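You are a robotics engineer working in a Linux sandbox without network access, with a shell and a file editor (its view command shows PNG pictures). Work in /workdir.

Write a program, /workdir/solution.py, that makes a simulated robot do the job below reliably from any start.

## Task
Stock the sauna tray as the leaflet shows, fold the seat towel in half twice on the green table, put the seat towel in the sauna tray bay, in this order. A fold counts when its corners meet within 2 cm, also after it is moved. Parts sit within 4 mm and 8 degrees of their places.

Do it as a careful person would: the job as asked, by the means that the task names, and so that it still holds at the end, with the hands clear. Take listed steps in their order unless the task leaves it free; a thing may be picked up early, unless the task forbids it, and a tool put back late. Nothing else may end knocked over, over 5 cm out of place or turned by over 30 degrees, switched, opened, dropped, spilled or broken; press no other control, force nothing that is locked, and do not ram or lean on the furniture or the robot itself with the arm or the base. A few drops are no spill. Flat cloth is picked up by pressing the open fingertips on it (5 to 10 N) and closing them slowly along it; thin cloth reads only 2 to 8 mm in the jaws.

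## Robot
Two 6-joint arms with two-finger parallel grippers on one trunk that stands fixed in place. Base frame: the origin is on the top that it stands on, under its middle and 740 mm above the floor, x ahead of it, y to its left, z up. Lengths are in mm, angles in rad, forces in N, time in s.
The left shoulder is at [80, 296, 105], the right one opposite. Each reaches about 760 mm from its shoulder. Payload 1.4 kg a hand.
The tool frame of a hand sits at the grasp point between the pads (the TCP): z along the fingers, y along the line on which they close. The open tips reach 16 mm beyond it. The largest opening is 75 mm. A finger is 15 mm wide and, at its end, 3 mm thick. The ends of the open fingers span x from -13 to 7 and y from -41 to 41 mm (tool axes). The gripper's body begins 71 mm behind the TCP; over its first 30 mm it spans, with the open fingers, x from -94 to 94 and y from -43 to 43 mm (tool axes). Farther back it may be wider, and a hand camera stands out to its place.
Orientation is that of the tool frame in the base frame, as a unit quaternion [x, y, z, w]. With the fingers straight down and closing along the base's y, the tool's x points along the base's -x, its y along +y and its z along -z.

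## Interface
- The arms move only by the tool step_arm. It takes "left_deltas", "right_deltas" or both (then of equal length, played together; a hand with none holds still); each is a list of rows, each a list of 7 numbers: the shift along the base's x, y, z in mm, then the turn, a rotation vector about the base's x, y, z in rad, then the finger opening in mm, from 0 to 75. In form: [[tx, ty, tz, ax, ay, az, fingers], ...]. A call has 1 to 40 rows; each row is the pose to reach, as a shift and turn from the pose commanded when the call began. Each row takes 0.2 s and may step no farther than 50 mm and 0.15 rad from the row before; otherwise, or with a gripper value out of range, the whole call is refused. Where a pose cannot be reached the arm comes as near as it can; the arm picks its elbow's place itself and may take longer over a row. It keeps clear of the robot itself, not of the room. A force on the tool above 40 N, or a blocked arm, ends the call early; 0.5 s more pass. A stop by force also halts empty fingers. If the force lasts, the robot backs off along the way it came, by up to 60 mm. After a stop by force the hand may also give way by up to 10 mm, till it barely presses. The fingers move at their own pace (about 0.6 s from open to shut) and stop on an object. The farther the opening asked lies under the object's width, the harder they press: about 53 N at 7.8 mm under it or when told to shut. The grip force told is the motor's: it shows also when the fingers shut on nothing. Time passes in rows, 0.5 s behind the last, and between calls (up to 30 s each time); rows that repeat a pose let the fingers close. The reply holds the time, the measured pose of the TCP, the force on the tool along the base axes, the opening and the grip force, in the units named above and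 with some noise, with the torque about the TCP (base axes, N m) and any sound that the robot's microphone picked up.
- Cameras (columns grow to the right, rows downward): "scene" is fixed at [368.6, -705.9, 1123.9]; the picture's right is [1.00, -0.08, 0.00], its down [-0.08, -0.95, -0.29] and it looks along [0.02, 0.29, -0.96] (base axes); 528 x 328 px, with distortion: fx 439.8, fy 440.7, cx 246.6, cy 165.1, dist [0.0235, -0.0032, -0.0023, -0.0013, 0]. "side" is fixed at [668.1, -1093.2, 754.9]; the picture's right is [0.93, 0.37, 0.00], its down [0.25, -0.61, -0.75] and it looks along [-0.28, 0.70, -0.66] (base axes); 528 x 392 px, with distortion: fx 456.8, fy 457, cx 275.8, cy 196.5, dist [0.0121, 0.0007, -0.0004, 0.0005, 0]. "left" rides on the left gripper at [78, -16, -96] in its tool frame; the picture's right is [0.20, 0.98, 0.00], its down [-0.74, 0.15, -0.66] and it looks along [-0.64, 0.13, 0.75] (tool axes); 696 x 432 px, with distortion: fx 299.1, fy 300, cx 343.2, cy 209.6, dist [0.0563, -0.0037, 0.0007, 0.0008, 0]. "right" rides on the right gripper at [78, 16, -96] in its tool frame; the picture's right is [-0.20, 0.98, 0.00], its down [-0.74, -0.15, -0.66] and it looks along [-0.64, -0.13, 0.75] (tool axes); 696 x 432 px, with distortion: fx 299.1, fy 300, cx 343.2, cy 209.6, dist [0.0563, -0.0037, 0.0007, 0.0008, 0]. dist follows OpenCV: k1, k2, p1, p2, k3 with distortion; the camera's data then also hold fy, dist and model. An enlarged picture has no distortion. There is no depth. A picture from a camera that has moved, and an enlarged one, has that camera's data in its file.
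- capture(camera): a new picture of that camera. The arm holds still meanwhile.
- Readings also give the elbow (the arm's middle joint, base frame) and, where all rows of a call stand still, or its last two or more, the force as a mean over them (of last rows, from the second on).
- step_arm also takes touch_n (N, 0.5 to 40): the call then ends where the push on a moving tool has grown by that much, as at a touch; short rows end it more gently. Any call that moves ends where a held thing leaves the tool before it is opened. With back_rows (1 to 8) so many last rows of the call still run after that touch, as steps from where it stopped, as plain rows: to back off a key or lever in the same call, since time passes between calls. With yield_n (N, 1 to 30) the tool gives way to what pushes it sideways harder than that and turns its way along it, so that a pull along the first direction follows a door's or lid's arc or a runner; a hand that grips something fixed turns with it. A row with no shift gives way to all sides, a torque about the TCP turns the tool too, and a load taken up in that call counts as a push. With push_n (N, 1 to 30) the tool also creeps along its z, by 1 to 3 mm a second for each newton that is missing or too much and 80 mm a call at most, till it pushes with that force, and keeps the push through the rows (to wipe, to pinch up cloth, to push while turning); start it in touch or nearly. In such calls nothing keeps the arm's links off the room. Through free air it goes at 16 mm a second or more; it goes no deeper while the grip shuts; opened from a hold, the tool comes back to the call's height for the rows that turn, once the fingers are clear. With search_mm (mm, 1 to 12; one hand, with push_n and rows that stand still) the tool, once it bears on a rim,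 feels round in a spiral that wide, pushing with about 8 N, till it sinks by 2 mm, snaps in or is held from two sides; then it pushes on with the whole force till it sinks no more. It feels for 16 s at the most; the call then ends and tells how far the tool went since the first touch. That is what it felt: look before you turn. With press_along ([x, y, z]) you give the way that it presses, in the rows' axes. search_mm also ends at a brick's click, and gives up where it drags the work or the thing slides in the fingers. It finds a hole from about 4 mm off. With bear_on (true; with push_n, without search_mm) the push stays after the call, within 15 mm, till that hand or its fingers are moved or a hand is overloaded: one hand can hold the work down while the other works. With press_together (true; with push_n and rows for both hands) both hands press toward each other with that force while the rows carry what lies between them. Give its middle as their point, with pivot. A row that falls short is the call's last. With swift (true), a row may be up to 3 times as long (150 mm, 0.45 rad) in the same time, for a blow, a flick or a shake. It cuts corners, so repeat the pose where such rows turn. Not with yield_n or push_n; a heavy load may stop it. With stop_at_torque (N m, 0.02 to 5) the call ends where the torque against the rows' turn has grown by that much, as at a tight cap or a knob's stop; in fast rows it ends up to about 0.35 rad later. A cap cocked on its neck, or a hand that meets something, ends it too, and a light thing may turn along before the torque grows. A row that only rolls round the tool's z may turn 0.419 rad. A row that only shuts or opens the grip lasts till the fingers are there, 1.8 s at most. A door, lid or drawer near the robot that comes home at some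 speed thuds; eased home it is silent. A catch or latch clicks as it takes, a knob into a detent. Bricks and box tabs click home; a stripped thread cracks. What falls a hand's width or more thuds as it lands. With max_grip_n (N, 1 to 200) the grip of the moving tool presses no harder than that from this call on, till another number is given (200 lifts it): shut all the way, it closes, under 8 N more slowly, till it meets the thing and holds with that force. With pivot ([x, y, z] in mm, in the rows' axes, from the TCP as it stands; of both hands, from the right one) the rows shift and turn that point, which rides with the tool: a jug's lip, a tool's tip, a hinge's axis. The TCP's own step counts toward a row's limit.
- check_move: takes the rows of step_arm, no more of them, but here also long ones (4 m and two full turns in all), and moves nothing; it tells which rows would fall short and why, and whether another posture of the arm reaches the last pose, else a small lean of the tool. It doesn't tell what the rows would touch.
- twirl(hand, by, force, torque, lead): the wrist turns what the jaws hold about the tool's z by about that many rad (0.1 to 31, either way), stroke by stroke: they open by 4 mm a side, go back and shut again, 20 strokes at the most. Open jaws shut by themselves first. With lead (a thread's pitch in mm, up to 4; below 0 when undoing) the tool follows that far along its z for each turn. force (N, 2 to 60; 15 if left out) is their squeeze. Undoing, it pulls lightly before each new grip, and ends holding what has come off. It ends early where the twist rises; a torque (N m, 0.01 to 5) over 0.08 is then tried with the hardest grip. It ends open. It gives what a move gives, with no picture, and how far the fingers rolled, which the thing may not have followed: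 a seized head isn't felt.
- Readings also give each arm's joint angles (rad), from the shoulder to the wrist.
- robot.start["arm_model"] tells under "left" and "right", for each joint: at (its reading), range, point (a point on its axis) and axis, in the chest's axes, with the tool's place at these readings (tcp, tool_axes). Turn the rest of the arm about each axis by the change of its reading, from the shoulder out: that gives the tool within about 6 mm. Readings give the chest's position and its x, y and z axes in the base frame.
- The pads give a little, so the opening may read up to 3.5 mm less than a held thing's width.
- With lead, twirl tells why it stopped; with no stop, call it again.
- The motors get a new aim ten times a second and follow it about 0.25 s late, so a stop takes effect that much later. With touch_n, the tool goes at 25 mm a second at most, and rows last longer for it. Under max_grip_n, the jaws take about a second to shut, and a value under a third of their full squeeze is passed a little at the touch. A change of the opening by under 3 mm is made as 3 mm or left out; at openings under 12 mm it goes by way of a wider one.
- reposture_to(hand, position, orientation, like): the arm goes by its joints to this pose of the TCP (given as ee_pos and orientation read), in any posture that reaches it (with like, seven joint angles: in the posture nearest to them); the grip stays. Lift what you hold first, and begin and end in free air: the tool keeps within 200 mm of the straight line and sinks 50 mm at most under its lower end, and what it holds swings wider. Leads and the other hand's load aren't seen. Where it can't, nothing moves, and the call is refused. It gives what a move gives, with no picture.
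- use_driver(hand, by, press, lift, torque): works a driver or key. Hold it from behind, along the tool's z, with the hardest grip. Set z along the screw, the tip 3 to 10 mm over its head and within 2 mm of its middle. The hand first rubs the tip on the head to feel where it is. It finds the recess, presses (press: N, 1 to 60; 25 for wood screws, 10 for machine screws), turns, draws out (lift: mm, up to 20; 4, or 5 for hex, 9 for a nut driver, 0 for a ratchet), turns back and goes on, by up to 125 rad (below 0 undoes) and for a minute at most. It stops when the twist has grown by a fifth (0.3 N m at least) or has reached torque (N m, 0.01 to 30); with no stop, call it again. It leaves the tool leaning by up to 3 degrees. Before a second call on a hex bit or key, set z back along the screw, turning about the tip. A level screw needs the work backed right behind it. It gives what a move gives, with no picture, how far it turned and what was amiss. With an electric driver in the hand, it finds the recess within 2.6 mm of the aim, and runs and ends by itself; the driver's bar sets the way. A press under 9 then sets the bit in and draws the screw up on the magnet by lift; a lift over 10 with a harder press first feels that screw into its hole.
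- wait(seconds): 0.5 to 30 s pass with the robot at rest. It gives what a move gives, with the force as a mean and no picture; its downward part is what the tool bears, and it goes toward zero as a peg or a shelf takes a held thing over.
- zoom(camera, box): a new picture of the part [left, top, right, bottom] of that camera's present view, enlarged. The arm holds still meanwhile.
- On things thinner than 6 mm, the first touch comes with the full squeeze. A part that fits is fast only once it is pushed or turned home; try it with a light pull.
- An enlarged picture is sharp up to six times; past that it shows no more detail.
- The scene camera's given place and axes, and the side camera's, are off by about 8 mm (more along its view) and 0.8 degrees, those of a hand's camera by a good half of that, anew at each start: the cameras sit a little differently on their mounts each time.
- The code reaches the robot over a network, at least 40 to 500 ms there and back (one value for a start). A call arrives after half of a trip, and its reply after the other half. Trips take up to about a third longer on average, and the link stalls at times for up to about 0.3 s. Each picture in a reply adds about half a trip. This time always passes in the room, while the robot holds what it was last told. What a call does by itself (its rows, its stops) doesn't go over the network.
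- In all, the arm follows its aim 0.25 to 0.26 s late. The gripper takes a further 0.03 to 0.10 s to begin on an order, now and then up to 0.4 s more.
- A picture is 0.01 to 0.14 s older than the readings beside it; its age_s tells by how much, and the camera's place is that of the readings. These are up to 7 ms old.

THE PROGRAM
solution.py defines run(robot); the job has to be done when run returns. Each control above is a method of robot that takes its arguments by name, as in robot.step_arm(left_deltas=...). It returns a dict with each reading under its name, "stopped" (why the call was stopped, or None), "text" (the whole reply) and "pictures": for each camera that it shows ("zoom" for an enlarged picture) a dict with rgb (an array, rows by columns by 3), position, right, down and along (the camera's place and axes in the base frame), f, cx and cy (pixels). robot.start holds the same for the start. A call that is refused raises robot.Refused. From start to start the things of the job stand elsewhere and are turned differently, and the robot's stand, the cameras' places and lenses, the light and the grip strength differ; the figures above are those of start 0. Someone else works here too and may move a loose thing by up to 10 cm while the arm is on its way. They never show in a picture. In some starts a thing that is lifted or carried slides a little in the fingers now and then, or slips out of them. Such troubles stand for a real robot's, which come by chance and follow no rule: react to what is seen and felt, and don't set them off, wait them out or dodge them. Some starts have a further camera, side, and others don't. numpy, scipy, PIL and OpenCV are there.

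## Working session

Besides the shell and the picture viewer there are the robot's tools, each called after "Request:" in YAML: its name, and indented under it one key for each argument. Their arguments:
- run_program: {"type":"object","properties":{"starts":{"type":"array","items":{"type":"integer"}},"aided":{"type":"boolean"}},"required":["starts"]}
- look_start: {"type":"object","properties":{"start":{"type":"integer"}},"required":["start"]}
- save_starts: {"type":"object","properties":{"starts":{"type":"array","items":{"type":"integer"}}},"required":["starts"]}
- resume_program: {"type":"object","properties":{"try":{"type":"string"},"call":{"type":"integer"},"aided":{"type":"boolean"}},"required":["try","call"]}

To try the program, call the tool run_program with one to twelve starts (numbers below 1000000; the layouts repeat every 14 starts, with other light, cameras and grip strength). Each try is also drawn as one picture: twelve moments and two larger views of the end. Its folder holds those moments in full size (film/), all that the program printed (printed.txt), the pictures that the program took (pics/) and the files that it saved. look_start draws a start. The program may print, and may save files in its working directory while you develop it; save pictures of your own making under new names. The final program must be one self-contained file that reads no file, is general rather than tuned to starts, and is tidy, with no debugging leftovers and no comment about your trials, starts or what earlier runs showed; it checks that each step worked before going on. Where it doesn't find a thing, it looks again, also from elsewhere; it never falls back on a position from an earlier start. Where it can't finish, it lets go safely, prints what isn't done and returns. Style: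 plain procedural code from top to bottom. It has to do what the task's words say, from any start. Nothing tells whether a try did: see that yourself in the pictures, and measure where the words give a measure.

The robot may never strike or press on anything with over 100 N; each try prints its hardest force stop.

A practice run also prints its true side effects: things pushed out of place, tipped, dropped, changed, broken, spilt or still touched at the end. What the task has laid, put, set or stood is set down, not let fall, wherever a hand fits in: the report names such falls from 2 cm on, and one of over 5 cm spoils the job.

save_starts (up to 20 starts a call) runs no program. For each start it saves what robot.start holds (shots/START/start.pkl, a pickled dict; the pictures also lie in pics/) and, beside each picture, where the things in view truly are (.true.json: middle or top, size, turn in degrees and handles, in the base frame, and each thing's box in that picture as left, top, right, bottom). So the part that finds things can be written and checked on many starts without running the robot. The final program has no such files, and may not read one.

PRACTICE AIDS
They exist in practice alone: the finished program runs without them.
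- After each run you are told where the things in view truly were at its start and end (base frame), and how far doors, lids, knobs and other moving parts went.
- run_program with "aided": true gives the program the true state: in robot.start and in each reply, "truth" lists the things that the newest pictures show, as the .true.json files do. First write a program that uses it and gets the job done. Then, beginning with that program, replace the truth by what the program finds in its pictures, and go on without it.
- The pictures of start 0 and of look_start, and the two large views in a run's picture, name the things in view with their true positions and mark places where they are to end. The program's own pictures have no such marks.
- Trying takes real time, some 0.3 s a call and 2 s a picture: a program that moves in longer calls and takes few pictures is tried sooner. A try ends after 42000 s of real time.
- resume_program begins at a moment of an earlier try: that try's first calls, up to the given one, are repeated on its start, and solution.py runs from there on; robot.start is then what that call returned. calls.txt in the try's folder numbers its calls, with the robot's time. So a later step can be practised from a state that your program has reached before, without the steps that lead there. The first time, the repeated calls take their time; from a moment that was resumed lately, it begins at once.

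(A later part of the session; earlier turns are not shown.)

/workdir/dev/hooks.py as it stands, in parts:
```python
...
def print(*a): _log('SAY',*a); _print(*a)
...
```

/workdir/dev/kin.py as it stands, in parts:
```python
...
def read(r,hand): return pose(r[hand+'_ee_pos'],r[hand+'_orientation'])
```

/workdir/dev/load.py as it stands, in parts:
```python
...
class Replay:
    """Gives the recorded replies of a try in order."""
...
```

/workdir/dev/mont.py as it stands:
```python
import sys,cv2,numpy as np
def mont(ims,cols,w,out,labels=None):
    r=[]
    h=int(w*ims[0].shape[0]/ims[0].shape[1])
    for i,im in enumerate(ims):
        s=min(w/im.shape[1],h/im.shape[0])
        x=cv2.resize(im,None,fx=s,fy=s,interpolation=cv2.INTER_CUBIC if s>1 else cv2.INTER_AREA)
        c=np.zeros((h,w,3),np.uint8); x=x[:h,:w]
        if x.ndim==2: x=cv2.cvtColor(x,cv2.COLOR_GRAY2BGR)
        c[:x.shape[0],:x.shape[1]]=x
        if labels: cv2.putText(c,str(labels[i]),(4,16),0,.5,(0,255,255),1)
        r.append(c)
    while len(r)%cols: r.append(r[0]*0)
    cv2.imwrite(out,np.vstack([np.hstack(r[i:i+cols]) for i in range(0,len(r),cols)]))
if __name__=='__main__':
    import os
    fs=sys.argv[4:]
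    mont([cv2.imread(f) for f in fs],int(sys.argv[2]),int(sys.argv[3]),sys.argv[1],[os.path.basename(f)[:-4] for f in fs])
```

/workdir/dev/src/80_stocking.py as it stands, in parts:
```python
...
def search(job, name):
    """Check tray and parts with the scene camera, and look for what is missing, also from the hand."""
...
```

Request:
run_program:
  starts: [112,113,114,115,116,117,118,119,120,121,122,123]
  aided: true

```text
start 112: the program ran to its end; ended at 802 s after 479 calls; force stops 0; side effects: none; picture: runs/061_start112/film.png
truly, at the start (base frame, mm): tar shampoo bottle middle [446.0, -172.0, 57.0], turned 150.0 degrees; lotion bottle middle [362.0, -381.0, 52.0], turned -80.0 degrees; birch scent bottle middle [277.0, -473.0, 49.0], turned 8.0 degrees; sauna honey bottle middle [161.0, -324.0, 40.0], turned -136.0 degrees; tar soap bar middle [194.0, -393.0, 35.0], turned -39.0 degrees; sauna sand timer middle [464.0, -266.0, 9.0], turned -49.0 degrees; nail brush middle [276.0, -357.0, 43.0], turned 11.0 degrees; pumice stone middle [342.0, -276.0, 38.0], turned -110.0 degrees; seat towel middle [214.0, -137.0, 21.0], its own corners [[191.0, -116.0, 3.0], [102.0, -80.0, 6.0], [129.0, -212.0, 8.0], [345.0, -72.0, 3.0]], 27% lying open; green table top [375.0, -191.0, 0.0], turned -45.0 degrees; sauna tray bay top [541.0, -463.0, 5.0], turned -45.0 degrees; sauna tray middle [502.0, -502.0, 15.0], turned -45.0 degrees
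truly, at the end (base frame, mm): tar shampoo bottle middle [466.0, -682.0, 63.0], turned 105.0 degrees; lotion bottle middle [339.0, -538.0, 58.0], turned -112.0 degrees; birch scent bottle middle [423.0, -634.0, 55.0], turned -85.0 degrees; sauna honey bottle middle [381.0, -586.0, 46.0], turned 116.0 degrees; tar soap bar middle [509.0, -637.0, 41.0], turned -48.0 degrees; sauna sand timer middle [464.0, -587.0, 71.0], turned -48.0 degrees; nail brush middle [425.0, -544.0, 49.0], turned -48.0 degrees; pumice stone middle [383.0, -497.0, 44.0], turned 132.0 degrees; seat towel middle [420.0, -135.0, 11.0], its own corners [[378.0, -184.0, 3.0], [503.0, -306.0, 57.0], [399.0, -123.0, 3.0], [500.0, 95.0, 19.0]], 40% lying open; green table top [375.0, -191.0, 0.0], turned -45.0 degrees; sauna tray bay top [552.0, -474.0, 5.0], turned -48.0 degrees
Trying again: the towel is not to be seen.
Trying again: the right hand can't reach along its way.
Trying again: the arms would meet.
Stopped because the towel is not to be seen. Not done: the towel is not folded twice; the towel is not laid in the bay.
479 t802 END cpu 80 8

start 113: the program ran to its end; ended at 785 s after 476 calls; force stops 0; side effects: none; picture: runs/061_start113/film.png
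truly, at the start (base frame, mm): tar shampoo bottle middle [466.0, -176.0, 57.0], turned 115.0 degrees; lotion bottle middle [417.0, -241.0, 52.0], turned -8.0 degrees; birch scent bottle middle [280.0, -426.0, 49.0], turned 175.0 degrees; sauna honey bottle middle [140.0, -359.0, 40.0], turned -57.0 degrees; tar soap bar middle [357.0, -401.0, 35.0], turned -115.0 degrees; sauna sand timer middle [437.0, -313.0, 9.0], turned -37.0 degrees; nail brush middle [351.0, -314.0, 43.0], turned 159.0 degrees; pumice stone middle [233.0, -380.0, 38.0], turned -74.0 degrees; seat towel middle [233.0, -166.0, 21.0], its own corners [[197.0, -155.0, 3.0], [108.0, -168.0, 4.0], [208.0, -282.0, 5.0], [326.0, -29.0, 3.0]], 29% lying open; green table top [375.0, -191.0, 0.0], turned -45.0 degrees; sauna tray bay top [541.0, -463.0, 5.0], turned -45.0 degrees; sauna tray middle [502.0, -502.0, 15.0], turned -45.0 degrees
truly, at the end (base frame, mm): tar shampoo bottle middle [466.0, -676.0, 63.0], turned 57.0 degrees; lotion bottle middle [331.0, -538.0, 58.0], turned -68.0 degrees; birch scent bottle middle [421.0, -630.0, 55.0], turned -155.0 degrees; sauna honey bottle middle [375.0, -585.0, 46.0], turned -132.0 degrees; tar soap bar middle [505.0, -629.0, 41.0], turned 135.0 degrees; sauna sand timer middle [458.0, -582.0, 71.0], turned -46.0 degrees; nail brush middle [417.0, -541.0, 49.0], turned -46.0 degrees; pumice stone middle [374.0, -496.0, 44.0], turned -45.0 degrees; seat towel middle [245.0, -182.0, 21.0], its own corners [[226.0, -176.0, 3.0], [126.0, -180.0, 3.0], [211.0, -285.0, 5.0], [351.0, -32.0, 3.0]], 28% lying open; green table top [375.0, -191.0, 0.0], turned -45.0 degrees; sauna tray bay top [541.0, -463.0, 5.0], turned -45.0 degrees
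Trying again: the towel is not to be seen.
Trying again: the fingers missed the towel.
Trying again: the fingers missed the towel.
Stopped because the towel is not to be seen. Not done: the towel is not folded twice; the towel is not laid in the bay.
476 t784 END cpu 91 8

start 114: the program did not end by itself; ended at 542 s after 374 calls; force stops 0; side effects: none; picture: runs/061_start114/film.png
truly, at the start (base frame, mm): tar shampoo bottle middle [453.0, -198.0, 57.0], turned -25.0 degrees; lotion bottle middle [154.0, -330.0, 52.0], turned 131.0 degrees; birch scent bottle middle [250.0, -316.0, 49.0], turned -47.0 degrees; sauna honey bottle middle [179.0, -428.0, 40.0], turned -138.0 degrees; tar soap bar middle [300.0, -375.0, 35.0], turned 103.0 degrees; sauna sand timer middle [482.0, -267.0, 9.0], turned -44.0 degrees; nail brush middle [354.0, -253.0, 43.0], turned -136.0 degrees; pumice stone middle [242.0, -461.0, 38.0], turned 78.0 degrees; seat towel middle [217.0, -139.0, 21.0], its own corners [[182.0, -137.0, 3.0], [99.0, -172.0, 3.0], [236.0, -263.0, 3.0], [270.0, 8.0, 3.0]], 29% lying open; green table top [375.0, -191.0, 0.0], turned -45.0 degrees; sauna tray bay top [541.0, -463.0, 5.0], turned -45.0 degrees; sauna tray middle [502.0, -502.0, 15.0], turned -45.0 degrees
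truly, at the end (base frame, mm): tar shampoo bottle middle [467.0, -674.0, 63.0], turned -70.0 degrees; lotion bottle middle [154.0, -330.0, 52.0], turned 131.0 degrees; birch scent bottle middle [422.0, -630.0, 55.0], turned 148.0 degrees; sauna honey bottle middle [133.0, -393.0, 40.0], turned -137.0 degrees; tar soap bar middle [504.0, -629.0, 41.0], turned 135.0 degrees; sauna sand timer middle [458.0, -583.0, 71.0], turned -45.0 degrees; nail brush middle [418.0, -541.0, 49.0], turned -46.0 degrees; pumice stone middle [373.0, -496.0, 44.0], turned 135.0 degrees; seat towel middle [215.0, -142.0, 16.0], its own corners [[167.0, -134.0, 3.0], [79.0, -171.0, 6.0], [255.0, -275.0, 3.0], [296.0, 16.0, 3.0]], 34% lying open; green table top [375.0, -191.0, 0.0], turned -45.0 degrees; sauna tray bay top [541.0, -463.0, 5.0], turned -45.0 degrees; sauna tray middle [502.0, -502.0, 15.0], turned -45.0 degrees
Trying again: the sand timer is no longer where it was.
Trying again: the right arm fell short of its goal.
Trying again: the honey bottle is no longer where it was.
Trying again: the hand did not get down to the honey bottle.
Trying again: the hand did not get down to the honey bottle.

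start 115: the program did not end by itself; ended at 439 s after 281 calls; force stops 0; side effects: none; picture: runs/061_start115/film.png
truly, at the start (base frame, mm): tar shampoo bottle middle [389.0, -237.0, 57.0], turned 175.0 degrees; lotion bottle middle [214.0, -383.0, 52.0], turned 178.0 degrees; birch scent bottle middle [288.0, -411.0, 49.0], turned -101.0 degrees; sauna honey bottle middle [158.0, -332.0, 40.0], turned 169.0 degrees; tar soap bar middle [381.0, -367.0, 35.0], turned 99.0 degrees; sauna sand timer middle [453.0, -283.0, 9.0], turned -45.0 degrees; nail brush middle [314.0, -304.0, 43.0], turned -63.0 degrees; pumice stone middle [256.0, -505.0, 38.0], turned 50.0 degrees; seat towel middle [253.0, -141.0, 22.0], its own corners [[225.0, -122.0, 3.0], [132.0, -112.0, 5.0], [191.0, -238.0, 6.0], [366.0, -44.0, 3.0]], 27% lying open; green table top [375.0, -191.0, 0.0], turned -45.0 degrees; sauna tray bay top [541.0, -463.0, 5.0], turned -45.0 degrees; sauna tray middle [502.0, -502.0, 15.0], turned -45.0 degrees
truly, at the end (base frame, mm): tar shampoo bottle middle [468.0, -676.0, 63.0], turned 132.0 degrees; lotion bottle middle [214.0, -383.0, 52.0], turned 178.0 degrees; birch scent bottle middle [421.0, -631.0, 55.0], turned -145.0 degrees; sauna honey bottle middle [158.0, -332.0, 40.0], turned 169.0 degrees; tar soap bar middle [506.0, -628.0, 41.0], turned 135.0 degrees; sauna sand timer middle [459.0, -583.0, 71.0], turned -45.0 degrees; nail brush middle [417.0, -541.0, 49.0], turned -45.0 degrees; pumice stone middle [373.0, -497.0, 44.0], turned 135.0 degrees; seat towel middle [253.0, -141.0, 22.0], its own corners [[225.0, -122.0, 3.0], [132.0, -112.0, 5.0], [191.0, -238.0, 6.0], [366.0, -44.0, 3.0]], 27%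 lying open; green table top [375.0, -191.0, 0.0], turned -45.0 degrees; sauna tray bay top [541.0, -463.0, 5.0], turned -45.0 degrees; sauna tray middle [502.0, -502.0, 15.0], turned -45.0 degrees

start 116: the program ran to its end; ended at 1150 s after 650 calls; force stops 0; side effects: none; picture: runs/061_start116/film.png
truly, at the start (base frame, mm): tar shampoo bottle middle [276.0, -354.0, 57.0], turned 41.0 degrees; lotion bottle middle [181.0, -398.0, 52.0], turned 44.0 degrees; birch scent bottle middle [251.0, -510.0, 49.0], turned -149.0 degrees; sauna honey bottle middle [205.0, -336.0, 40.0], turned -26.0 degrees; tar soap bar middle [345.0, -394.0, 35.0], turned 67.0 degrees; sauna sand timer middle [434.0, -319.0, 9.0], turned -55.0 degrees; nail brush middle [361.0, -245.0, 43.0], turned -32.0 degrees; pumice stone middle [414.0, -196.0, 38.0], turned -63.0 degrees; seat towel middle [245.0, -123.0, 20.0], its own corners [[211.0, -122.0, 3.0], [119.0, -150.0, 8.0], [253.0, -246.0, 3.0], [328.0, 33.0, 3.0]], 31% lying open; green table top [375.0, -191.0, 0.0], turned -45.0 degrees; sauna tray bay top [541.0, -463.0, 5.0], turned -45.0 degrees; sauna tray middle [502.0, -502.0, 15.0], turned -45.0 degrees; leaflet middle [789.0, -281.0, 133.0], turned -49.0 degrees
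truly, at the end (base frame, mm): tar shampoo bottle middle [467.0, -677.0, 63.0], turned 36.0 degrees; lotion bottle middle [331.0, -537.0, 58.0], turned 59.0 degrees; birch scent bottle middle [422.0, -629.0, 55.0], turned 164.0 degrees; sauna honey bottle middle [376.0, -584.0, 46.0], turned 154.0 degrees; tar soap bar middle [504.0, -628.0, 41.0], turned 134.0 degrees; sauna sand timer middle [460.0, -582.0, 71.0], turned -45.0 degrees; nail brush middle [417.0, -542.0, 49.0], turned -46.0 degrees; pumice stone middle [373.0, -496.0, 44.0], turned -45.0 degrees; seat towel middle [415.0, -54.0, 20.0], its own corners [[464.0, -202.0, 9.0], [395.0, -31.0, 2.0], [431.0, -69.0, 3.0], [449.0, -206.0, 13.0]], 23% lying open; green table top [375.0, -191.0, 0.0], turned -45.0 degrees; sauna tray bay top [541.0, -463.0, 5.0], turned -45.0 degrees
Trying again: the sand timer slipped in the fingers.
Trying again: the arms would meet.
Trying again: the left arm fell short of its goal.
Trying again: the fold is not even.
Stopped because the fingers missed the towel. Not done: the towel is not folded twice; the towel is not laid in the bay.
650 t1150 END cpu 84 8

start 117: the program ran to its end; ended at 1147 s after 1398 calls; force stops 0; side effects: none; picture: runs/061_start117/film.png
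truly, at the start (base frame, mm): tar shampoo bottle middle [388.0, -264.0, 57.0], turned -25.0 degrees; lotion bottle middle [365.0, -385.0, 52.0], turned -46.0 degrees; birch scent bottle middle [437.0, -216.0, 49.0], turned 81.0 degrees; sauna honey bottle middle [242.0, -450.0, 40.0], turned 152.0 degrees; tar soap bar middle [311.0, -420.0, 35.0], turned -40.0 degrees; sauna sand timer middle [450.0, -310.0, 9.0], turned -46.0 degrees; nail brush middle [344.0, -304.0, 43.0], turned 30.0 degrees; pumice stone middle [219.0, -338.0, 38.0], turned 52.0 degrees; seat towel middle [266.0, -129.0, 20.0], its own corners [[229.0, -116.0, 3.0], [138.0, -130.0, 7.0], [237.0, -246.0, 4.0], [341.0, -3.0, 3.0]], 28% lying open; green table top [375.0, -191.0, 0.0], turned -45.0 degrees; sauna tray bay top [541.0, -463.0, 5.0], turned -45.0 degrees; sauna tray middle [502.0, -502.0, 15.0], turned -45.0 degrees
truly, at the end (base frame, mm): tar shampoo bottle middle [388.0, -264.0, 57.0], turned -25.0 degrees; lotion bottle middle [365.0, -385.0, 52.0], turned -46.0 degrees; birch scent bottle middle [437.0, -216.0, 49.0], turned 81.0 degrees; sauna honey bottle middle [242.0, -450.0, 40.0], turned 152.0 degrees; tar soap bar middle [311.0, -420.0, 35.0], turned -40.0 degrees; sauna sand timer middle [450.0, -310.0, 9.0], turned -46.0 degrees; nail brush middle [344.0, -304.0, 43.0], turned 30.0 degrees; pumice stone middle [373.0, -496.0, 44.0], turned -45.0 degrees; seat towel middle [266.0, -129.0, 20.0], its own corners [[229.0, -116.0, 3.0], [138.0, -130.0, 7.0], [237.0, -246.0, 4.0], [341.0, -3.0, 3.0]], 28% lying open; green table top [375.0, -191.0, 0.0], turned -45.0 degrees; sauna tray bay top [541.0, -463.0, 5.0], turned -45.0 degrees
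Trying again: the nail brush is not to be seen.
Trying again: the nail brush is not to be seen.
Trying again: the hand has no way to take the nail brush.
Trying again: the nail brush is not to be seen.
Stopped because the nail brush is not to be seen. Not done: the nail brush is not stocked; the soap is not stocked; the sand timer is not stocked; the tar bottle is not stocked; the birch bottle is not stocked; the honey bottle is not stocked; the lotion bottle is not stocked; the towel is not folded twice; the towel is not laid in the bay.
1398 t1147 END cpu 452 1

start 118: the program ran to its end; ended at 544 s after 340 calls; force stops 1, the hardest at 45 N; side effects: none; picture: runs/061_start118/film.png
truly, at the start (base frame, mm): tar shampoo bottle middle [371.0, -255.0, 57.0], turned -62.0 degrees; lotion bottle middle [395.0, -372.0, 52.0], turned 45.0 degrees; birch scent bottle middle [248.0, -354.0, 49.0], turned -20.0 degrees; sauna honey bottle middle [198.0, -441.0, 40.0], turned 47.0 degrees; tar soap bar middle [298.0, -384.0, 35.0], turned 28.0 degrees; sauna sand timer middle [476.0, -253.0, 9.0], turned -35.0 degrees; nail brush middle [330.0, -333.0, 43.0], turned -30.0 degrees; pumice stone middle [159.0, -283.0, 38.0], turned -147.0 degrees; seat towel middle [230.0, -108.0, 20.0], its own corners [[192.0, -101.0, 3.0], [103.0, -118.0, 4.0], [221.0, -235.0, 4.0], [339.0, 27.0, 3.0]], 32% lying open; green table top [375.0, -191.0, 0.0], turned -45.0 degrees; sauna tray bay top [541.0, -463.0, 5.0], turned -45.0 degrees; sauna tray middle [502.0, -502.0, 15.0], turned -45.0 degrees; leaflet middle [778.0, -270.0, 133.0], turned -44.0 degrees
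truly, at the end (base frame, mm): tar shampoo bottle middle [465.0, -675.0, 63.0], turned -107.0 degrees; lotion bottle middle [395.0, -372.0, 52.0], turned 45.0 degrees; birch scent bottle middle [421.0, -630.0, 55.0], turned -139.0 degrees; sauna honey bottle middle [198.0, -441.0, 40.0], turned 47.0 degrees; tar soap bar middle [506.0, -627.0, 41.0], turned 135.0 degrees; sauna sand timer middle [458.0, -582.0, 71.0], turned -45.0 degrees; nail brush middle [418.0, -540.0, 49.0], turned -45.0 degrees; pumice stone middle [373.0, -495.0, 44.0], turned 135.0 degrees; seat towel middle [230.0, -108.0, 20.0], its own corners [[192.0, -101.0, 3.0], [103.0, -118.0, 4.0], [221.0, -235.0, 4.0], [339.0, 27.0, 3.0]], 32% lying open; green table top [375.0, -191.0, 0.0], turned -45.0 degrees; sauna tray bay top [541.0, -463.0, 5.0], turned -45.0 degrees
Trying again: the right arm fell short of its goal.
Trying again: the right arm fell short of its goal.
Trying again: the right arm fell short of its goal.
Stopped because the right arm fell short of its goal. Not done: the honey bottle is not stocked; the lotion bottle is not stocked; the towel is not folded twice; the towel is not laid in the bay.
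340 t544 END cpu 72 6

start 119: the program ran to its end; ended at 671 s after 384 calls; force stops 0; side effects: none; picture: runs/061_start119/film.png
truly, at the start (base frame, mm): tar shampoo bottle middle [359.0, -279.0, 57.0], turned 29.0 degrees; lotion bottle middle [349.0, -385.0, 52.0], turned -66.0 degrees; birch scent bottle middle [234.0, -344.0, 49.0], turned -147.0 degrees; sauna honey bottle middle [148.0, -348.0, 40.0], turned -157.0 degrees; tar soap bar middle [287.0, -465.0, 35.0], turned 36.0 degrees; sauna sand timer middle [446.0, -292.0, 9.0], turned -32.0 degrees; nail brush middle [223.0, -458.0, 43.0], turned 60.0 degrees; pumice stone middle [261.0, -387.0, 38.0], turned 59.0 degrees; seat towel middle [279.0, -169.0, 21.0], its own corners [[249.0, -160.0, 3.0], [154.0, -158.0, 5.0], [246.0, -286.0, 5.0], [402.0, -49.0, 3.0]], 30% lying open; green table top [375.0, -191.0, 0.0], turned -45.0 degrees; sauna tray bay top [541.0, -463.0, 5.0], turned -45.0 degrees; sauna tray middle [502.0, -502.0, 15.0], turned -45.0 degrees
truly, at the end (base frame, mm): tar shampoo bottle middle [466.0, -676.0, 63.0], turned -2.0 degrees; lotion bottle middle [330.0, -538.0, 58.0], turned -94.0 degrees; birch scent bottle middle [422.0, -630.0, 55.0], turned 18.0 degrees; sauna honey bottle middle [378.0, -585.0, 46.0], turned 113.0 degrees; tar soap bar middle [505.0, -627.0, 41.0], turned -45.0 degrees; sauna sand timer middle [460.0, -581.0, 71.0], turned -45.0 degrees; nail brush middle [418.0, -541.0, 49.0], turned -44.0 degrees; pumice stone middle [375.0, -496.0, 44.0], turned 135.0 degrees; seat towel middle [279.0, -169.0, 21.0], its own corners [[249.0, -160.0, 3.0], [154.0, -158.0, 5.0], [246.0, -286.0, 5.0], [402.0, -49.0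, 3.0]], 30% lying open; green table top [375.0, -191.0, 0.0], turned -45.0 degrees; sauna tray bay top [541.0, -463.0, 5.0], turned -45.0 degrees
Trying again: the towel is not to be seen.
Trying again: the towel is not to be seen.
Trying again: the towel is not to be seen.
Stopped because the towel is not to be seen. Not done: the towel is not folded twice; the towel is not laid in the bay.
384 t671 END cpu 72 8

start 120: the program ran to its end; ended at 616 s after 1006 calls; force stops 0; side effects: none; picture: runs/061_start120/film.png
truly, at the start (base frame, mm): tar shampoo bottle middle [317.0, -431.0, 57.0], turned 14.0 degrees; lotion bottle middle [381.0, -381.0, 52.0], turned -130.0 degrees; birch scent bottle middle [232.0, -488.0, 49.0], turned -176.0 degrees; sauna honey bottle middle [282.0, -367.0, 40.0], turned -59.0 degrees; tar soap bar middle [173.0, -437.0, 35.0], turned 120.0 degrees; sauna sand timer middle [458.0, -277.0, 9.0], turned -51.0 degrees; nail brush middle [403.0, -198.0, 43.0], turned -158.0 degrees; pumice stone middle [154.0, -278.0, 38.0], turned 53.0 degrees; seat towel middle [223.0, -124.0, 20.0], its own corners [[189.0, -124.0, 3.0], [96.0, -152.0, 8.0], [230.0, -249.0, 3.0], [311.0, 32.0, 3.0]], 31% lying open; green table top [375.0, -191.0, 0.0], turned -45.0 degrees; sauna tray bay top [541.0, -463.0, 5.0], turned -45.0 degrees; sauna tray middle [502.0, -502.0, 15.0], turned -45.0 degrees; leaflet middle [717.0, -275.0, 133.0], turned -43.0 degrees
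truly, at the end (base frame, mm): tar shampoo bottle middle [317.0, -431.0, 57.0], turned 14.0 degrees; lotion bottle middle [381.0, -381.0, 52.0], turned -130.0 degrees; birch scent bottle middle [232.0, -488.0, 49.0], turned -176.0 degrees; sauna honey bottle middle [282.0, -367.0, 40.0], turned -59.0 degrees; tar soap bar middle [173.0, -437.0, 35.0], turned 120.0 degrees; sauna sand timer middle [458.0, -277.0, 9.0], turned -51.0 degrees; nail brush middle [403.0, -198.0, 43.0], turned -158.0 degrees; pumice stone middle [154.0, -278.0, 38.0], turned 53.0 degrees; seat towel middle [223.0, -124.0, 20.0], its own corners [[189.0, -124.0, 3.0], [96.0, -152.0, 8.0], [230.0, -249.0, 3.0], [311.0, 32.0, 3.0]], 31% lying open; green table top [375.0, -191.0, 0.0], turned -45.0 degrees; sauna tray bay top [541.0, -463.0, 5.0], turned -45.0 degrees
Trying again: the hand has no way to take the pumice stone.
Trying again: the hand has no way to take the pumice stone.
Trying again: the hand has no way to take the pumice stone.
Stopped because the hand has no way to take the pumice stone. Not done: the pumice stone is not stocked; the nail brush is not stocked; the soap is not stocked; the sand timer is not stocked; the tar bottle is not stocked; the birch bottle is not stocked; the honey bottle is not stocked; the lotion bottle is not stocked; the towel is not folded twice; the towel is not laid in the bay.
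1006 t616 END cpu 223 0

start 121: the program ran to its end; ended at 345 s after 218 calls; force stops 0; side effects: none; picture: runs/061_start121/film.png
truly, at the start (base frame, mm): tar shampoo bottle middle [397.0, -239.0, 57.0], turned 113.0 degrees; lotion bottle middle [373.0, -379.0, 52.0], turned -59.0 degrees; birch scent bottle middle [272.0, -360.0, 49.0], turned -129.0 degrees; sauna honey bottle middle [160.0, -397.0, 40.0], turned -115.0 degrees; tar soap bar middle [319.0, -405.0, 35.0], turned -28.0 degrees; sauna sand timer middle [459.0, -298.0, 9.0], turned -41.0 degrees; nail brush middle [357.0, -283.0, 43.0], turned -65.0 degrees; pumice stone middle [205.0, -317.0, 38.0], turned 137.0 degrees; seat towel middle [283.0, -120.0, 21.0], its own corners [[249.0, -109.0, 3.0], [158.0, -122.0, 5.0], [261.0, -235.0, 5.0], [357.0, 1.0, 3.0]], 28% lying open; green table top [375.0, -191.0, 0.0], turned -45.0 degrees; sauna tray bay top [541.0, -463.0, 5.0], turned -45.0 degrees; sauna tray middle [502.0, -502.0, 15.0], turned -45.0 degrees; leaflet middle [726.0, -247.0, 133.0], turned -36.0 degrees
truly, at the end (base frame, mm): tar shampoo bottle middle [397.0, -239.0, 57.0], turned 113.0 degrees; lotion bottle middle [373.0, -379.0, 52.0], turned -59.0 degrees; birch scent bottle middle [272.0, -360.0, 49.0], turned -129.0 degrees; sauna honey bottle middle [160.0, -397.0, 40.0], turned -115.0 degrees; tar soap bar middle [506.0, -627.0, 41.0], turned -45.0 degrees; sauna sand timer middle [31.0, -152.0, 9.0], turned 89.0 degrees; nail brush middle [419.0, -541.0, 49.0], turned -46.0 degrees; pumice stone middle [374.0, -496.0, 44.0], turned 134.0 degrees; seat towel middle [283.0, -120.0, 21.0], its own corners [[249.0, -109.0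, 3.0], [158.0, -122.0, 5.0], [261.0, -235.0, 5.0], [357.0, 1.0, 3.0]], 28% lying open; green table top [375.0, -191.0, 0.0], turned -45.0 degrees; sauna tray bay top [541.0, -463.0, 5.0], turned -45.0 degrees
Trying again: the right arm fell short of its goal.
Trying again: the right arm fell short of its goal.
Trying again: the right arm fell short of its goal.
Stopped because the right arm fell short of its goal. Not done: the sand timer is not stocked; the tar bottle is not stocked; the birch bottle is not stocked; the honey bottle is not stocked; the lotion bottle is not stocked; the towel is not folded twice; the towel is not laid in the bay.
218 t345 END cpu 51 3

start 122: the program ran to its end; ended at 722 s after 405 calls; force stops 0; side effects: none; picture: runs/061_start122/film.png
truly, at the start (base frame, mm): tar shampoo bottle middle [376.0, -264.0, 57.0], turned 66.0 degrees; lotion bottle middle [357.0, -399.0, 52.0], turned -63.0 degrees; birch scent bottle middle [216.0, -346.0, 49.0], turned -41.0 degrees; sauna honey bottle middle [273.0, -443.0, 40.0], turned 39.0 degrees; tar soap bar middle [231.0, -405.0, 35.0], turned 30.0 degrees; sauna sand timer middle [463.0, -269.0, 9.0], turned -42.0 degrees; nail brush middle [391.0, -353.0, 43.0], turned 93.0 degrees; pumice stone middle [172.0, -389.0, 38.0], turned 58.0 degrees; seat towel middle [230.0, -118.0, 22.0], its own corners [[203.0, -99.0, 3.0], [110.0, -88.0, 5.0], [171.0, -218.0, 5.0], [370.0, -20.0, 3.0]], 29% lying open; green table top [375.0, -191.0, 0.0], turned -45.0 degrees; sauna tray bay top [541.0, -463.0, 5.0], turned -45.0 degrees; sauna tray middle [502.0, -502.0, 15.0], turned -45.0 degrees
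truly, at the end (base frame, mm): tar shampoo bottle middle [465.0, -675.0, 63.0], turned 35.0 degrees; lotion bottle middle [331.0, -539.0, 58.0], turned -94.0 degrees; birch scent bottle middle [421.0, -630.0, 55.0], turned 110.0 degrees; sauna honey bottle middle [377.0, -585.0, 46.0], turned 53.0 degrees; tar soap bar middle [505.0, -627.0, 41.0], turned -45.0 degrees; sauna sand timer middle [458.0, -582.0, 71.0], turned -45.0 degrees; nail brush middle [418.0, -540.0, 49.0], turned -45.0 degrees; pumice stone middle [373.0, -498.0, 44.0], turned 134.0 degrees; seat towel middle [221.0, -89.0, 19.0], its own corners [[194.0, -48.0, 3.0], [115.0, -23.0, 7.0], [144.0, -170.0, 6.0], [353.0, -33.0, 3.0]], 29% lying open; green table top [375.0, -191.0, 0.0], turned -45.0 degrees; sauna tray bay top [541.0, -463.0, 5.0], turned -45.0 degrees
Trying again: the arms would meet.
Trying again: the right hand has no room to pinch the towel.
Trying again: the right hand has no room to pinch the towel.
Stopped because the arms would meet. Not done: the towel is not folded twice; the towel is not laid in the bay.
405 t722 END cpu 73 8

start 123: the program ran to its end; ended at 682 s after 376 calls; force stops 0; side effects: none; picture: runs/061_start123/film.png
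truly, at the start (base frame, mm): tar shampoo bottle middle [280.0, -460.0, 57.0], turned -133.0 degrees; lotion bottle middle [419.0, -204.0, 52.0], turned -52.0 degrees; birch scent bottle middle [304.0, -328.0, 49.0], turned 95.0 degrees; sauna honey bottle middle [175.0, -342.0, 40.0], turned 51.0 degrees; tar soap bar middle [350.0, -264.0, 35.0], turned -135.0 degrees; sauna sand timer middle [374.0, -346.0, 9.0], turned -49.0 degrees; nail brush middle [199.0, -427.0, 43.0], turned -88.0 degrees; pumice stone middle [234.0, -389.0, 38.0], turned -64.0 degrees; seat towel middle [276.0, -142.0, 21.0], its own corners [[243.0, -131.0, 3.0], [152.0, -144.0, 4.0], [249.0, -253.0, 4.0], [352.0, -19.0, 3.0]], 28% lying open; green table top [375.0, -191.0, 0.0], turned -45.0 degrees; sauna tray bay top [541.0, -463.0, 5.0], turned -45.0 degrees; sauna tray middle [502.0, -502.0, 15.0], turned -45.0 degrees
truly, at the end (base frame, mm): tar shampoo bottle middle [468.0, -676.0, 63.0], turned -147.0 degrees; lotion bottle middle [329.0, -538.0, 58.0], turned -112.0 degrees; birch scent bottle middle [421.0, -630.0, 55.0], turned -55.0 degrees; sauna honey bottle middle [376.0, -585.0, 46.0], turned -39.0 degrees; tar soap bar middle [505.0, -629.0, 41.0], turned 135.0 degrees; sauna sand timer middle [458.0, -582.0, 71.0], turned -45.0 degrees; nail brush middle [418.0, -540.0, 49.0], turned -45.0 degrees; pumice stone middle [372.0, -497.0, 44.0], turned -45.0 degrees; seat towel middle [269.0, -141.0, 19.0], its own corners [[243.0, -129.0, 3.0], [100.0, -180.0, 34.0], [258.0, -257.0, 5.0], [356.0, -7.0, 3.0]], 31% lying open; green table top [375.0, -191.0, 0.0], turned -45.0 degrees; sauna tray bay top [541.0, -463.0, 5.0], turned -45.0 degrees
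Trying again: the arms would meet.
Trying again: the arms would meet.
Trying again: the towel is not to be seen.
Stopped because the towel is not to be seen. Not done: the towel is not folded twice; the towel is not laid in the bay.
376 t682 END cpu 65 8
```

```bash
cd /workdir; for s in 114 115; do ls runs/061_start$s | head; tail -5 runs/061_start$s/printed.txt | cut -c1-300; tail -4 runs/061_start$s/calls.txt | cut -c1-250; done; free -m
```

```text
calls.txt
film
film.png
pics
printed.txt
solution.py
Trying again: the sand timer is no longer where it was.
Trying again: the right arm fell short of its goal.
Trying again: the honey bottle is no longer where it was.
Trying again: the hand did not get down to the honey bottle.
Trying again: the hand did not get down to the honey bottle.
371 537.6 s zoom
372 538.0 s zoom
373 542.2 s step_arm
374 542.4 s capture
calls.txt
film
film.png
pics
printed.txt
solution.py
278 435.6 s step_arm
279 435.8 s zoom
280 438.4 s step_arm
281 438.6 s capture
               total        used        free      shared  buff/cache   available
Mem:            3984         283        3782          13          84        3700
Swap:              0           0           0
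```

```bash
cd /workdir; for s in 118 121; do echo == $s; grep -B7 -A1 "SAY" runs/061_start$s/log.txt | grep -v "  locate" | cut -c1-210 | head -26; done
```

```text
== 118
287 t457 PLAN honey bottle pocket 7 t54 h48 w41
287 t457 TAKE
288 t463   step r 18 d -90.0 2.5 -78.1 at 149 -444 78 F 0 0 1 gap 56.8 0.0  
290 t464   step r 3 d 17.0 2.0 -7.6 at 168 -441 70 F -1 -0 1 gap 56.8 0.0  
291 t465   step r 9 d 31.9 -1.2 -22.7 at 171 -441 68 F -1 -0 0 gap 56.8 0.2  
291 t465 SAY Trying again: the right arm fell short of its goal.
291 t465 RECOVER honey bottle
--
302 t479 PLAN honey bottle pocket 7 t54 h48 w41
302 t479 TAKE
303 t484   step r 15 d 6.6 24.3 -101.5 at 150 -442 78 F 0 -1 0 gap 56.8 0.1  
305 t486   step r 3 d 16.0 0.6 -6.7 at 167 -443 70 F -0 -0 0 gap 56.8 0.1  
306 t487   step r 9 d 32.6 -1.2 -22.2 at 172 -443 68 F -0 0 0 gap 56.8 0.0  
306 t487 SAY Trying again: the right arm fell short of its goal.
306 t487 RECOVER honey bottle
--
317 t501 PLAN honey bottle pocket 7 t54 h48 w41
317 t501 TAKE
318 t507   step r 16 d 4.3 25.6 -104.7 at 150 -439 77 F 1 0 -0 gap 56.8 0.1  
320 t508   step r 3 d 16.4 -2.9 -5.4 at 167 -444 72 F -0 0 -0 gap 56.8 0.0  
321 t510   step r 9 d 32.3 -0.2 -23.9 at 173 -443 67 F -0 1 0 gap 56.8 0.1  
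321 t510 SAY Trying again: the right arm fell short of its goal.
321 t510 RECOVER honey bottle
--
336 t533 FREE_HANDS
336 t533 RELEASE left
== 121
152 t216 PLAN sand timer relay 8 t54 h66 w30
152 t216 TAKE
153 t221   step r 15 d -92.6 -39.1 -92.9 at 12 -165 66 F -1 1 0 gap 46.1 0.0  
155 t222   step r 2 d 13.8 -4.2 -11.5 at 18 -168 63 F -1 -0 -0 gap 46.1 0.1  
156 t223   step r 6 d 30.8 -2.6 -42.0 at 19 -169 62 F 0 0 0 gap 46.1 0.0  
156 t223 SAY Trying again: the right arm fell short of its goal.
156 t223 RECOVER sand timer
--
170 t249 PLAN sand timer relay 8 t54 h66 w30
170 t249 TAKE
171 t254   step r 20 d -113.0 -30.7 -76.8 at -16 -174 72 F 1 1 0 gap 46.1 0.1  
172 t256   step r 3 d 28.4 6.0 -4.9 at 13 -168 66 F -0 0 0 gap 46.1 0.1  
174 t257   step r 2 d 12.9 -0.8 -10.7 at 18 -169 64 F -0 0 0 gap 46.1 0.1  
175 t258   step r 6 d 30.3 -0.6 -41.2 at 19 -169 64 F -1 0 -1 gap 46.1 0.0  
175 t258 SAY Trying again: the right arm fell short of its goal.
175 t258 RECOVER sand timer
--
189 t283 PLAN sand timer relay 8 t54 h66 w30
189 t283 TAKE
190 t289   step r 20 d -114.2 -29.9 -78.0 at -17 -172 71 F 1 -0 1 gap 46.1 0.0  
191 t290   step r 3 d 29.5 5.2 -3.2 at 13 -168 67 F 0 -1 0 gap 46.1 0.0  
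193 t291   step r 2 d 13.5 -0.3 -11.0 at 19 -168 64 F -1 0 0 gap 46.1 0.0  
194 t292   step r 6 d 30.4 -0.9 -41.8 at 19 -168 64 F -1 0 0 gap 46.1 0.0  
194 t292 SAY Trying again: the right arm fell short of its goal.
194 t292 RECOVER sand timer
--
```

```bash
cd /workdir; for d in runs/061_start*; do echo $d $(stat -c %y $d/solution.py | cut -c12-19) $(stat -c %y $d/calls.txt | cut -c12-19) $(stat -c %y $d/film.png | cut -c12-19) $(stat -c %y $d/log.txt 2>/dev/null | cut -c12-19) $(ls -t --full-time $d/pics | tail -1 | cut -c40-62); done; dmesg 2>/dev/null | tail -5 | cut -c1-200; cat /sys/fs/cgroup/memory.events 2>/dev/null; cat /sys/fs/cgroup/memory.peak 2>/dev/null; df -h /workdir | tail -1
```

```text
runs/061_start112 15:43:09 00:00:00 00:00:00 16:14:03 -01 00:00:00.000000000
runs/061_start113 15:42:42 00:00:00 00:00:00 16:06:48 -01 00:00:00.000000000
runs/061_start114 15:43:09 00:00:00 00:00:00 -01 00:00:00.000000000
runs/061_start115 15:43:09 00:00:00 00:00:00 -01 00:00:00.000000000
runs/061_start116 15:42:43 00:00:00 00:00:00 16:28:32 -01 00:00:00.000000000
runs/061_start117 15:42:43 00:00:00 00:00:00 16:20:44 -01 00:00:00.000000000
runs/061_start118 15:43:06 00:00:00 00:00:00 15:58:01 -01 00:00:00.000000000
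runs/061_start119 15:42:42 00:00:00 00:00:00 15:59:55 -01 00:00:00.000000000
runs/061_start120 15:43:09 00:00:00 00:00:00 16:05:40 -01 00:00:00.000000000
runs/061_start121 15:42:42 00:00:00 00:00:00 15:52:06 -01 00:00:00.000000000
runs/061_start122 15:42:41 00:00:00 00:00:00 16:08:23 -01 00:00:00.000000000
runs/061_start123 15:43:10 00:00:00 00:00:00 16:05:56 -01 00:00:00.000000000
/dev/vda        252G  6.3G   75G   8% /
```

```bash
cd /workdir; cat dev/src/70_grasps.py; python - <<'E'
import pickle
for s,n in ((118,291),(121,156)):
    r=pickle.load(open('/workdir/runs/061_start%d/rec.pkl'%s,'rb')) if 0 else None
exec(open('/workdir/dev/load.py').read())
for s,n in ((118,291),(121,156)):
    R=Replay('061_start%d'%s); c=R.rec['calls'][n-1][2]; print(c['text'][:700]); print(c['right_joint angles'])
print([(j['range']) for j in R.start['arm_model']['right']['joints']] if 'joints' in R.start['arm_model']['right'] else R.start['arm_model']['right'].keys())
E
```

```text
# ---------------------------------------------------------------- choosing grasps

PICK_PLAY, RELEASE_PLAY = 16, 12


def grasps_of(name):
    """The ways to take a part: tool poses in its frame, the widths between the pads, and how much each is worth."""
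    part = PARTS[name]
    top = part.size[2] - (32 if part.round else 8)
    sides = np.arange(1 if part.round else 4 // len(part.turns)) * np.pi / 2
    side, tilt, height, offset = grid(sides, np.radians(np.arange(-180, 180, 6)), np.arange(top, 10, -8), [-1, 0, 1]).T
    across = abs(np.sin(side)) > 0.5
    width, face = np.where(across, *part.size[:2]), np.where(across, *part.size[1::-1])
    wide = (face > 38) & (not part.round)
    tools = turn(2, side) @ shift(offset * np.where(wide, face / 2 - 11, 20.5 - face / 2), 0, height) @ turn(1, -tilt) @ DOWN
    body = moved(tools, np.vstack(hand_spheres("right", 0)[4:]))
    fits = (distance(body, [part_solid(name, np.eye(4))]) > 10) & ((offset == 0) | wide | (offset * np.sin(tilt) < -0.6))
    worth = -2.0 * across - 1.5 * abs(offset) - 0.06 * abs(height - 0.6 * part.size[2])
    return SimpleNamespace(tool=tools[fits], width=width[fits], worth=worth[fits])


def some(grasps, chosen):
    return SimpleNamespace(**{key: values[chosen] for key, values in vars(grasps).items()})


def backed_off(tool, length):
    return tool @ shift(0, 0, -np.asarray(length))


def rate_grasps(job, name, grasps, poses, play_room, solids):
    """For each pose of the part and each grasp, the best tool pose and a score for the room that it has.

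    The hand has to come along its fingers, open by play_room, and rise or sink with the part.
    """
    tools = poses[:, None, None] @ turn(2, PARTS[name].turns)[:, None] @ grasps.tool
    q = joints_for(job, "right", tools)
    scores = np.full(tools.shape[:3], -np.inf)
    at = np.nonzero((joint_room(q) > 0.06) & (q[..., 1] > -0.8) & (abs(q[..., 4] - np.pi / 2) < 1.25) & (tools[..., 2, 2] < 0.15))
    room = np.full(len(at[0]), 16.0)
    for back, up in ((0, 0), (0, 38), (55, 0), (28, 0), (0, 19)):
        for width in set(grasps.width):
            i = np.nonzero((room > 0) & (grasps.width[at[2]] == width))[0]
            if len(i):
                way = joints_for(job, "right", shift(0, 0, up) @ backed_off(tools[at][i], back))
                room[i] = np.minimum(room[i], clearance(job, "right", way, min(width + play_room * (up == 0), 75), solids))
    strain = 3 * abs(q[at][:, 4] - np.pi / 2) + 0.7 * abs(q[at][:, 5])
    strain += 4 * (joint_room(joints_for(job, "right", shift(0, 0, 65) @ tools[at])) < 0)
    scores[at] = np.where(room > 3, room - strain, -np.inf)
    best = scores.argmax(1)[:, None]
    return np.take_along_axis(tools, best[..., None, None], 1)[:, 0], np.take_along_axis(scores, best, 1)[:, 0]


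def rate_picks(job, name, grasps, *ignored):
    tools, scores = rate_grasps(job, name, grasps, job.poses[name][None], PICK_PLAY, solids_but(job, name, *ignored))
    lever = norm((tools[0, :, :3, 3] - middle_of(PARTS[name], job.poses[name]))[:, :2], axis=1)
    q = joints_for(job, "right", tools[0])
    failed = sum(abs(q - barred).max(1) < 0.2 for barred in job.barred)
    return tools[0], scores[0] - 0.05 * lever - 6 * failed


def rate_insertions(job, name, grasps, *ignored):
    """Like rate_grasps, for the pocket; the hand camera has to see the part's foot."""
    tools, scores = rate_grasps(job, name, grasps, pocket_pose(job, name)[None], RELEASE_PLAY, solids_but(job, name, *ignored))
    foot = inv(grasps.tool @ mount(job, "right"))[:, :3, 3]
    slope = foot[:, 1] / np.maximum(foot[:, 2], 1)
    tilt = np.arccos(np.clip(-grasps.tool[:, 2, 2], -1, 1))
    return tools[0], np.where((slope > -0.55) & (slope < -0.1), scores[0] - 2 * tilt, -np.inf)


def both(a, b):
    """The score of two things that both have to go well."""
    return 0.8 * np.minimum(a, b) + 0.2 * np.maximum(a, b)


def best_few(scores, count):
    return np.argsort(-scores)[:min(count, np.isfinite(scores).sum())]


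def flattened(job, name, pose):
    """The nearest pose in which the part rests squarely on what is under it."""
    part = PARTS[name]
    axis = abs(pose[2, :3]).argmax()
    up = np.eye(3)[axis] * np.sign(pose[2, axis]) if axis == 2 or not part.round else unit(pose[2, :3] * [1, 1, 0])
    rest = to_pose(np.r_[0, 0, 0, Rotation.align_vectors([0, 0, 1], pose[:3, :3] @ up)[0].as_rotvec()]) @ pose
    middle = middle_of(part, pose)
    rest[:3, 3] += [*middle[:2], ground(job, middle) + part.size[axis] / 2] - middle_of(part, rest)
    return rest


def free_spots(job, name, stance, shunned):
    """Some poses on the open table or in the bay, well away from the shunned solids, where the part can be set down."""
    part = PARTS[name]
    places = places_round(arm_foot("right"), 570, 15)
    places[:, 2] = ground(job, places)
    within = abs(norm(places[:, :2] - arm_foot("right")[:2], axis=1) - 355) < 215
    places = places[within & (on_table(job, places) > 70) & (places[:, 2] <= TRAY_FLOOR)]
    stance = shift(*-middle_of(part, stance) * [1, 1, 0] - [0, 0, apply(stance, part.pieces[0])[:, 2].min()]) @ stance
    poses = shift(*job.rng.choice(places, 2500).T) @ turn(2, job.rng.uniform(0, 2 * np.pi, 2500)) @ stance
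    skin = moved(poses, np.c_[part.skin[::9, :3], np.zeros(len(part.skin[::9]))])
    return poses[(distance(skin, solids_but(job, name)) > 25) & (distance(skin, shunned) > 110)][:400]


def rate_relays(job, name, grasps, takers, onward, spots):
    """For each of the takers, where best to set the part down for a grasp that has a good onward score."""
    tools, scores = np.zeros_like(grasps.tool), np.full(len(onward), -np.inf)
    seconds, solids = best_few(onward, 12), solids_but(job, name)
    if len(seconds) and len(takers) and len(spots):
        again = both(rate_grasps(job, name, some(grasps, seconds), spots, PICK_PLAY, solids)[1], onward[seconds]).max(1)
        kept = np.argsort(-again)[:6000 // len(takers)]
        sets, set_scores = rate_grasps(job, name, some(grasps, takers), spots[kept], PICK_PLAY, solids)
        total = both(set_scores + grasps.worth[takers], again[kept, None]) - 1 - 4 * (spots[kept, :1, 3] < 60)
        tools[takers], scores[takers] = sets[total.argmax(0), np.arange(len(takers))], total.max(0)
    return tools, scores


def plan_move(job, name, shunned=(), held=None):
    """The grasp and tool poses that take a part to its pocket, or else to a spot where it can be taken better.

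    With solids to shun, the part is only to be moved out of their way. With held, the grasp is already made.
    """
    grasps = grasps_of(name)
    if held is None:
        pose = job.poses[name]
        picks, pick_scores = rate_picks(job, name, grasps)
    else:
        pose = tool_now(job, "right") @ held
        grasps.tool[0], grasps.width[0], grasps.worth[0] = inv(held), round(gap(job, "right")) + 2, 0
        picks, pick_scores = pose @ grasps.tool, np.where(np.arange(len(grasps.tool)), -np.inf, 10)
    places, direct = rate_insertions(job, name, grasps)
    direct, takers = direct + grasps.worth, best_few(pick_scores + grasps.worth, 40)
    options = [] if shunned else [(places, direct, True)]
    for stage in range(4):
        if options and max(both(pick_scores, scores).max() for _, scores, _ in options) > min(6, direct.max() - 2) - 2 * stage:
            break
        upright = free_spots(job, name, np.eye(4), shunned)
        if stage % 2 == 0 or pose[2, 2] > 0.9:
            options.append((*rate_relays(job, name, grasps, takers, direct, upright), False))
        else:
            lying = flattened(job, name, pose)
            tools = shift(0, 0, -ground(job, lying[:3, 3])) @ lying @ turn(2, PARTS[name].turns)[:, None] @ grasps.tool
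            from_above = np.nonzero(((tools[..., 2, 2] < -0.6) & (tools[..., 2, 3] > 15)).any(0) & (grasps.tool[:, 2, 2] < 0.1))[0]
            standing = rate_relays(job, name, grasps, job.rng.permutation(from_above)[:80], direct, upright)[1]
            options.append((*rate_relays(job, name, grasps, takers, standing, free_spots(job, name, lying, shunned)), False))
    places, scores, pocket = max(options, key=lambda option: both(pick_scores, option[1]).max())
    i = both(pick_scores, scores).argmax()
    return SimpleNamespace(name=name, score=both(pick_scores, scores)[i], grasp=grasps.tool[i], width=grasps.width[i],
                           pick=picks[i], rest=places[i] @ inv(grasps.tool[i]), pocket=pocket)


def plan_step(job, name):
    """The next move towards stocking a part: its own, or that of a neighbour that leaves the arm no room."""
    grasps = grasps_of(name)
    loose = [other for other in job.poses if other != name and other not in job.stocked]
    for rate, least in ((rate_insertions, 0), (rate_picks, 2)):
        now = rate(job, name, grasps)[1].max()
        enough = min(rate(job, name, grasps, *loose)[1].max() - 1, 7) if now < least else now
        if enough > now + 2:
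            in_the_way = set(loose)
            for other in loose:
                if rate(job, name, grasps, *in_the_way - {other})[1].max() > enough:
                    in_the_way.remove(other)
            for other in sorted(in_the_way):
                aside = plan_move(job, other, [part_solid(each, job.poses[each]) for each in (name, other)])
                if aside.score > now:
                    return aside
    plan = plan_move(job, name)
    if not np.isfinite(plan.score):
        raise Trouble(f"the hand has no way to take the {name}")
    return plan
t: 465.3
left_ee_pos: [300.2, 241.8, 131.4]
left_orientation: [0.002, 1.0, -0.003, 0.001]
left_force: [0.2, 0.1, 1.0]
left_torque: [-0.02, -0.04, -0.03]
left_finger_gap: 75.0
left_grasp_force: 0.1
left_joint angles: [0.199, 0.066, 0.0, 1.731, 1.34, 1.564, 0.195]
left_elbow: [96.9, 293.0, 367.9]
right_ee_pos: [171.3, -441.3, 67.5]
right_orientation: [0.013, 0.893, -0.01, 0.449]
right_force: [-0.6, -0.1, 0.1]
right_torque: [0.03, 0.03, 0.02]
right_finger_gap: 56.8
right_grasp_force: 0.2
right_joint angles: [-1.539, -0.538, 0.0, 2.573, 1.018, 0.642, -1.464]
right_elbow: [55.9, -185.1, 331.9]
right hand out of reach, approached as far as the arm can: row 2 (row 2: the arm would meet the robot's 
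[-1.539, -0.538, 0.0, 2.573, 1.018, 0.642, -1.464]
t: 223.2
left_ee_pos: [299.6, 241.7, 132.8]
left_orientation: [0.003, 1.0, -0.003, 0.0]
left_force: [0.1, 0.7, 0.1]
left_torque: [-0.01, 0.01, 0.0]
left_finger_gap: 75.0
left_grasp_force: 0.1
left_joint angles: [0.201, 0.065, 0.0, 1.728, 1.347, 1.564, 0.194]
left_elbow: [96.2, 293.0, 368.1]
right_ee_pos: [18.9, -168.7, 62.4]
right_orientation: [0.947, -0.013, 0.316, 0.047]
right_force: [0.1, 0.5, 0.2]
right_torque: [-0.02, 0.0, 0.02]
right_finger_gap: 46.1
right_grasp_force: 0.0
right_joint angles: [2.445, 0.143, 0.0, 2.239, 1.34, 1.885, -0.576]
right_elbow: [15.8, -263.0, 365.9]
right hand out of reach, approached as far as the arm can: row 1 (row 1: the arm would meet the robot's body; sho
[2.445, 0.143, 0.0, 2.239, 1.34, 1.885, -0.576]
dict_keys(['at', 'range', 'point', 'axis', 'slides', 'tcp', 'tool_axes'])
```

```bash
cd /workdir; cat > dev/t61.py <<'E'
exec(open('/workdir/dev/load.py').read())
import re
for f in sorted(glob.glob('/workdir/runs/0[2-6]*/rec.pkl')):
    if '/061' not in f and '/021' not in f and '/020' not in f: continue
    r=pickle.load(open(f,'rb')); last=None
    for i,(n,kw,c) in enumerate(r['calls']):
        t=c.get('text','')
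        m=re.search(r'(left|right) hand out of reach.*',t,re.S)
        if m:
            h=m.group(1); q=np.delete(c[h+'_joint angles'],2)
            if last is None or abs(q-last).max()>0.15: print(f.split('/')[-2],i+1,h,q,c[h+'_ee_pos'],re.sub(r'\s+',' ',m.group(0))[58:230])
            last=q
E
python dev/t61.py
```

```text
061_start112 392 left [1.23 0.74 0.93 1.41 1.42 0.1 ] [170.7, -103.9, 96.6] row 6 (row 6: the arm would meet the other arm; short by 6.0 mm and 0.017 rad) right_ee_pos: [327.9, -199.4, 67.5] right_orientation: [-0.684, 0.729, 0.025, 0.004] right_fo
061_start113 203 right [ 1.58 -0.43  2.55  1.01  1.12 -1.39] [25.3, -153.3, 26.4]  row 17 (row 17: the arm would meet the robot's body; short by 4.0 mm and 0.0 rad) right joints allow a turn about the tool's z of: [0.698, -0.524] chest position: [0.0, 0.
061_start118 291 right [-1.54 -0.54  2.57  1.02  0.64 -1.46] [171.3, -441.3, 67.5]  row 2 (row 2: the arm would meet the robot's body; short by 3.0 mm and 0.0 rad) right joints allow a turn about the tool's z of: [0.0, -0.524] chest position: [0.0, -0.1, 
061_start118 336 right [-1.65 -0.43  2.58  1.09  0.54 -1.7 ] [170.1, -441.2, 63.4]  row 4 (row 4: the arm would meet the robot's body; short by 5.0 mm and 0.0 rad) right joints allow a turn about the tool's z of: [0.0, -0.349] chest position: [0.0, -0.1, 
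061_start121 148 right [ 2.05 -0.47  2.38  1.28  1.52 -1.21] [32.6, -174.9, 74.3]  row 2 (row 2: the arm would meet the robot's body; short by 6.0 mm and 0.0 rad) right joints allow a turn about the tool's z of: [3.665, -0.698] chest position: [-0.2, -0.
061_start121 155 right [ 2.44  0.14  2.23  1.34  1.89 -0.58] [17.7, -167.7, 62.9]  row 2 (row 2: the arm would meet the robot's body; short by 11.0 mm and 0.0 rad) right joints allow a turn about the tool's z of: [2.793, -1.396] chest position: [-0.2, -0
```

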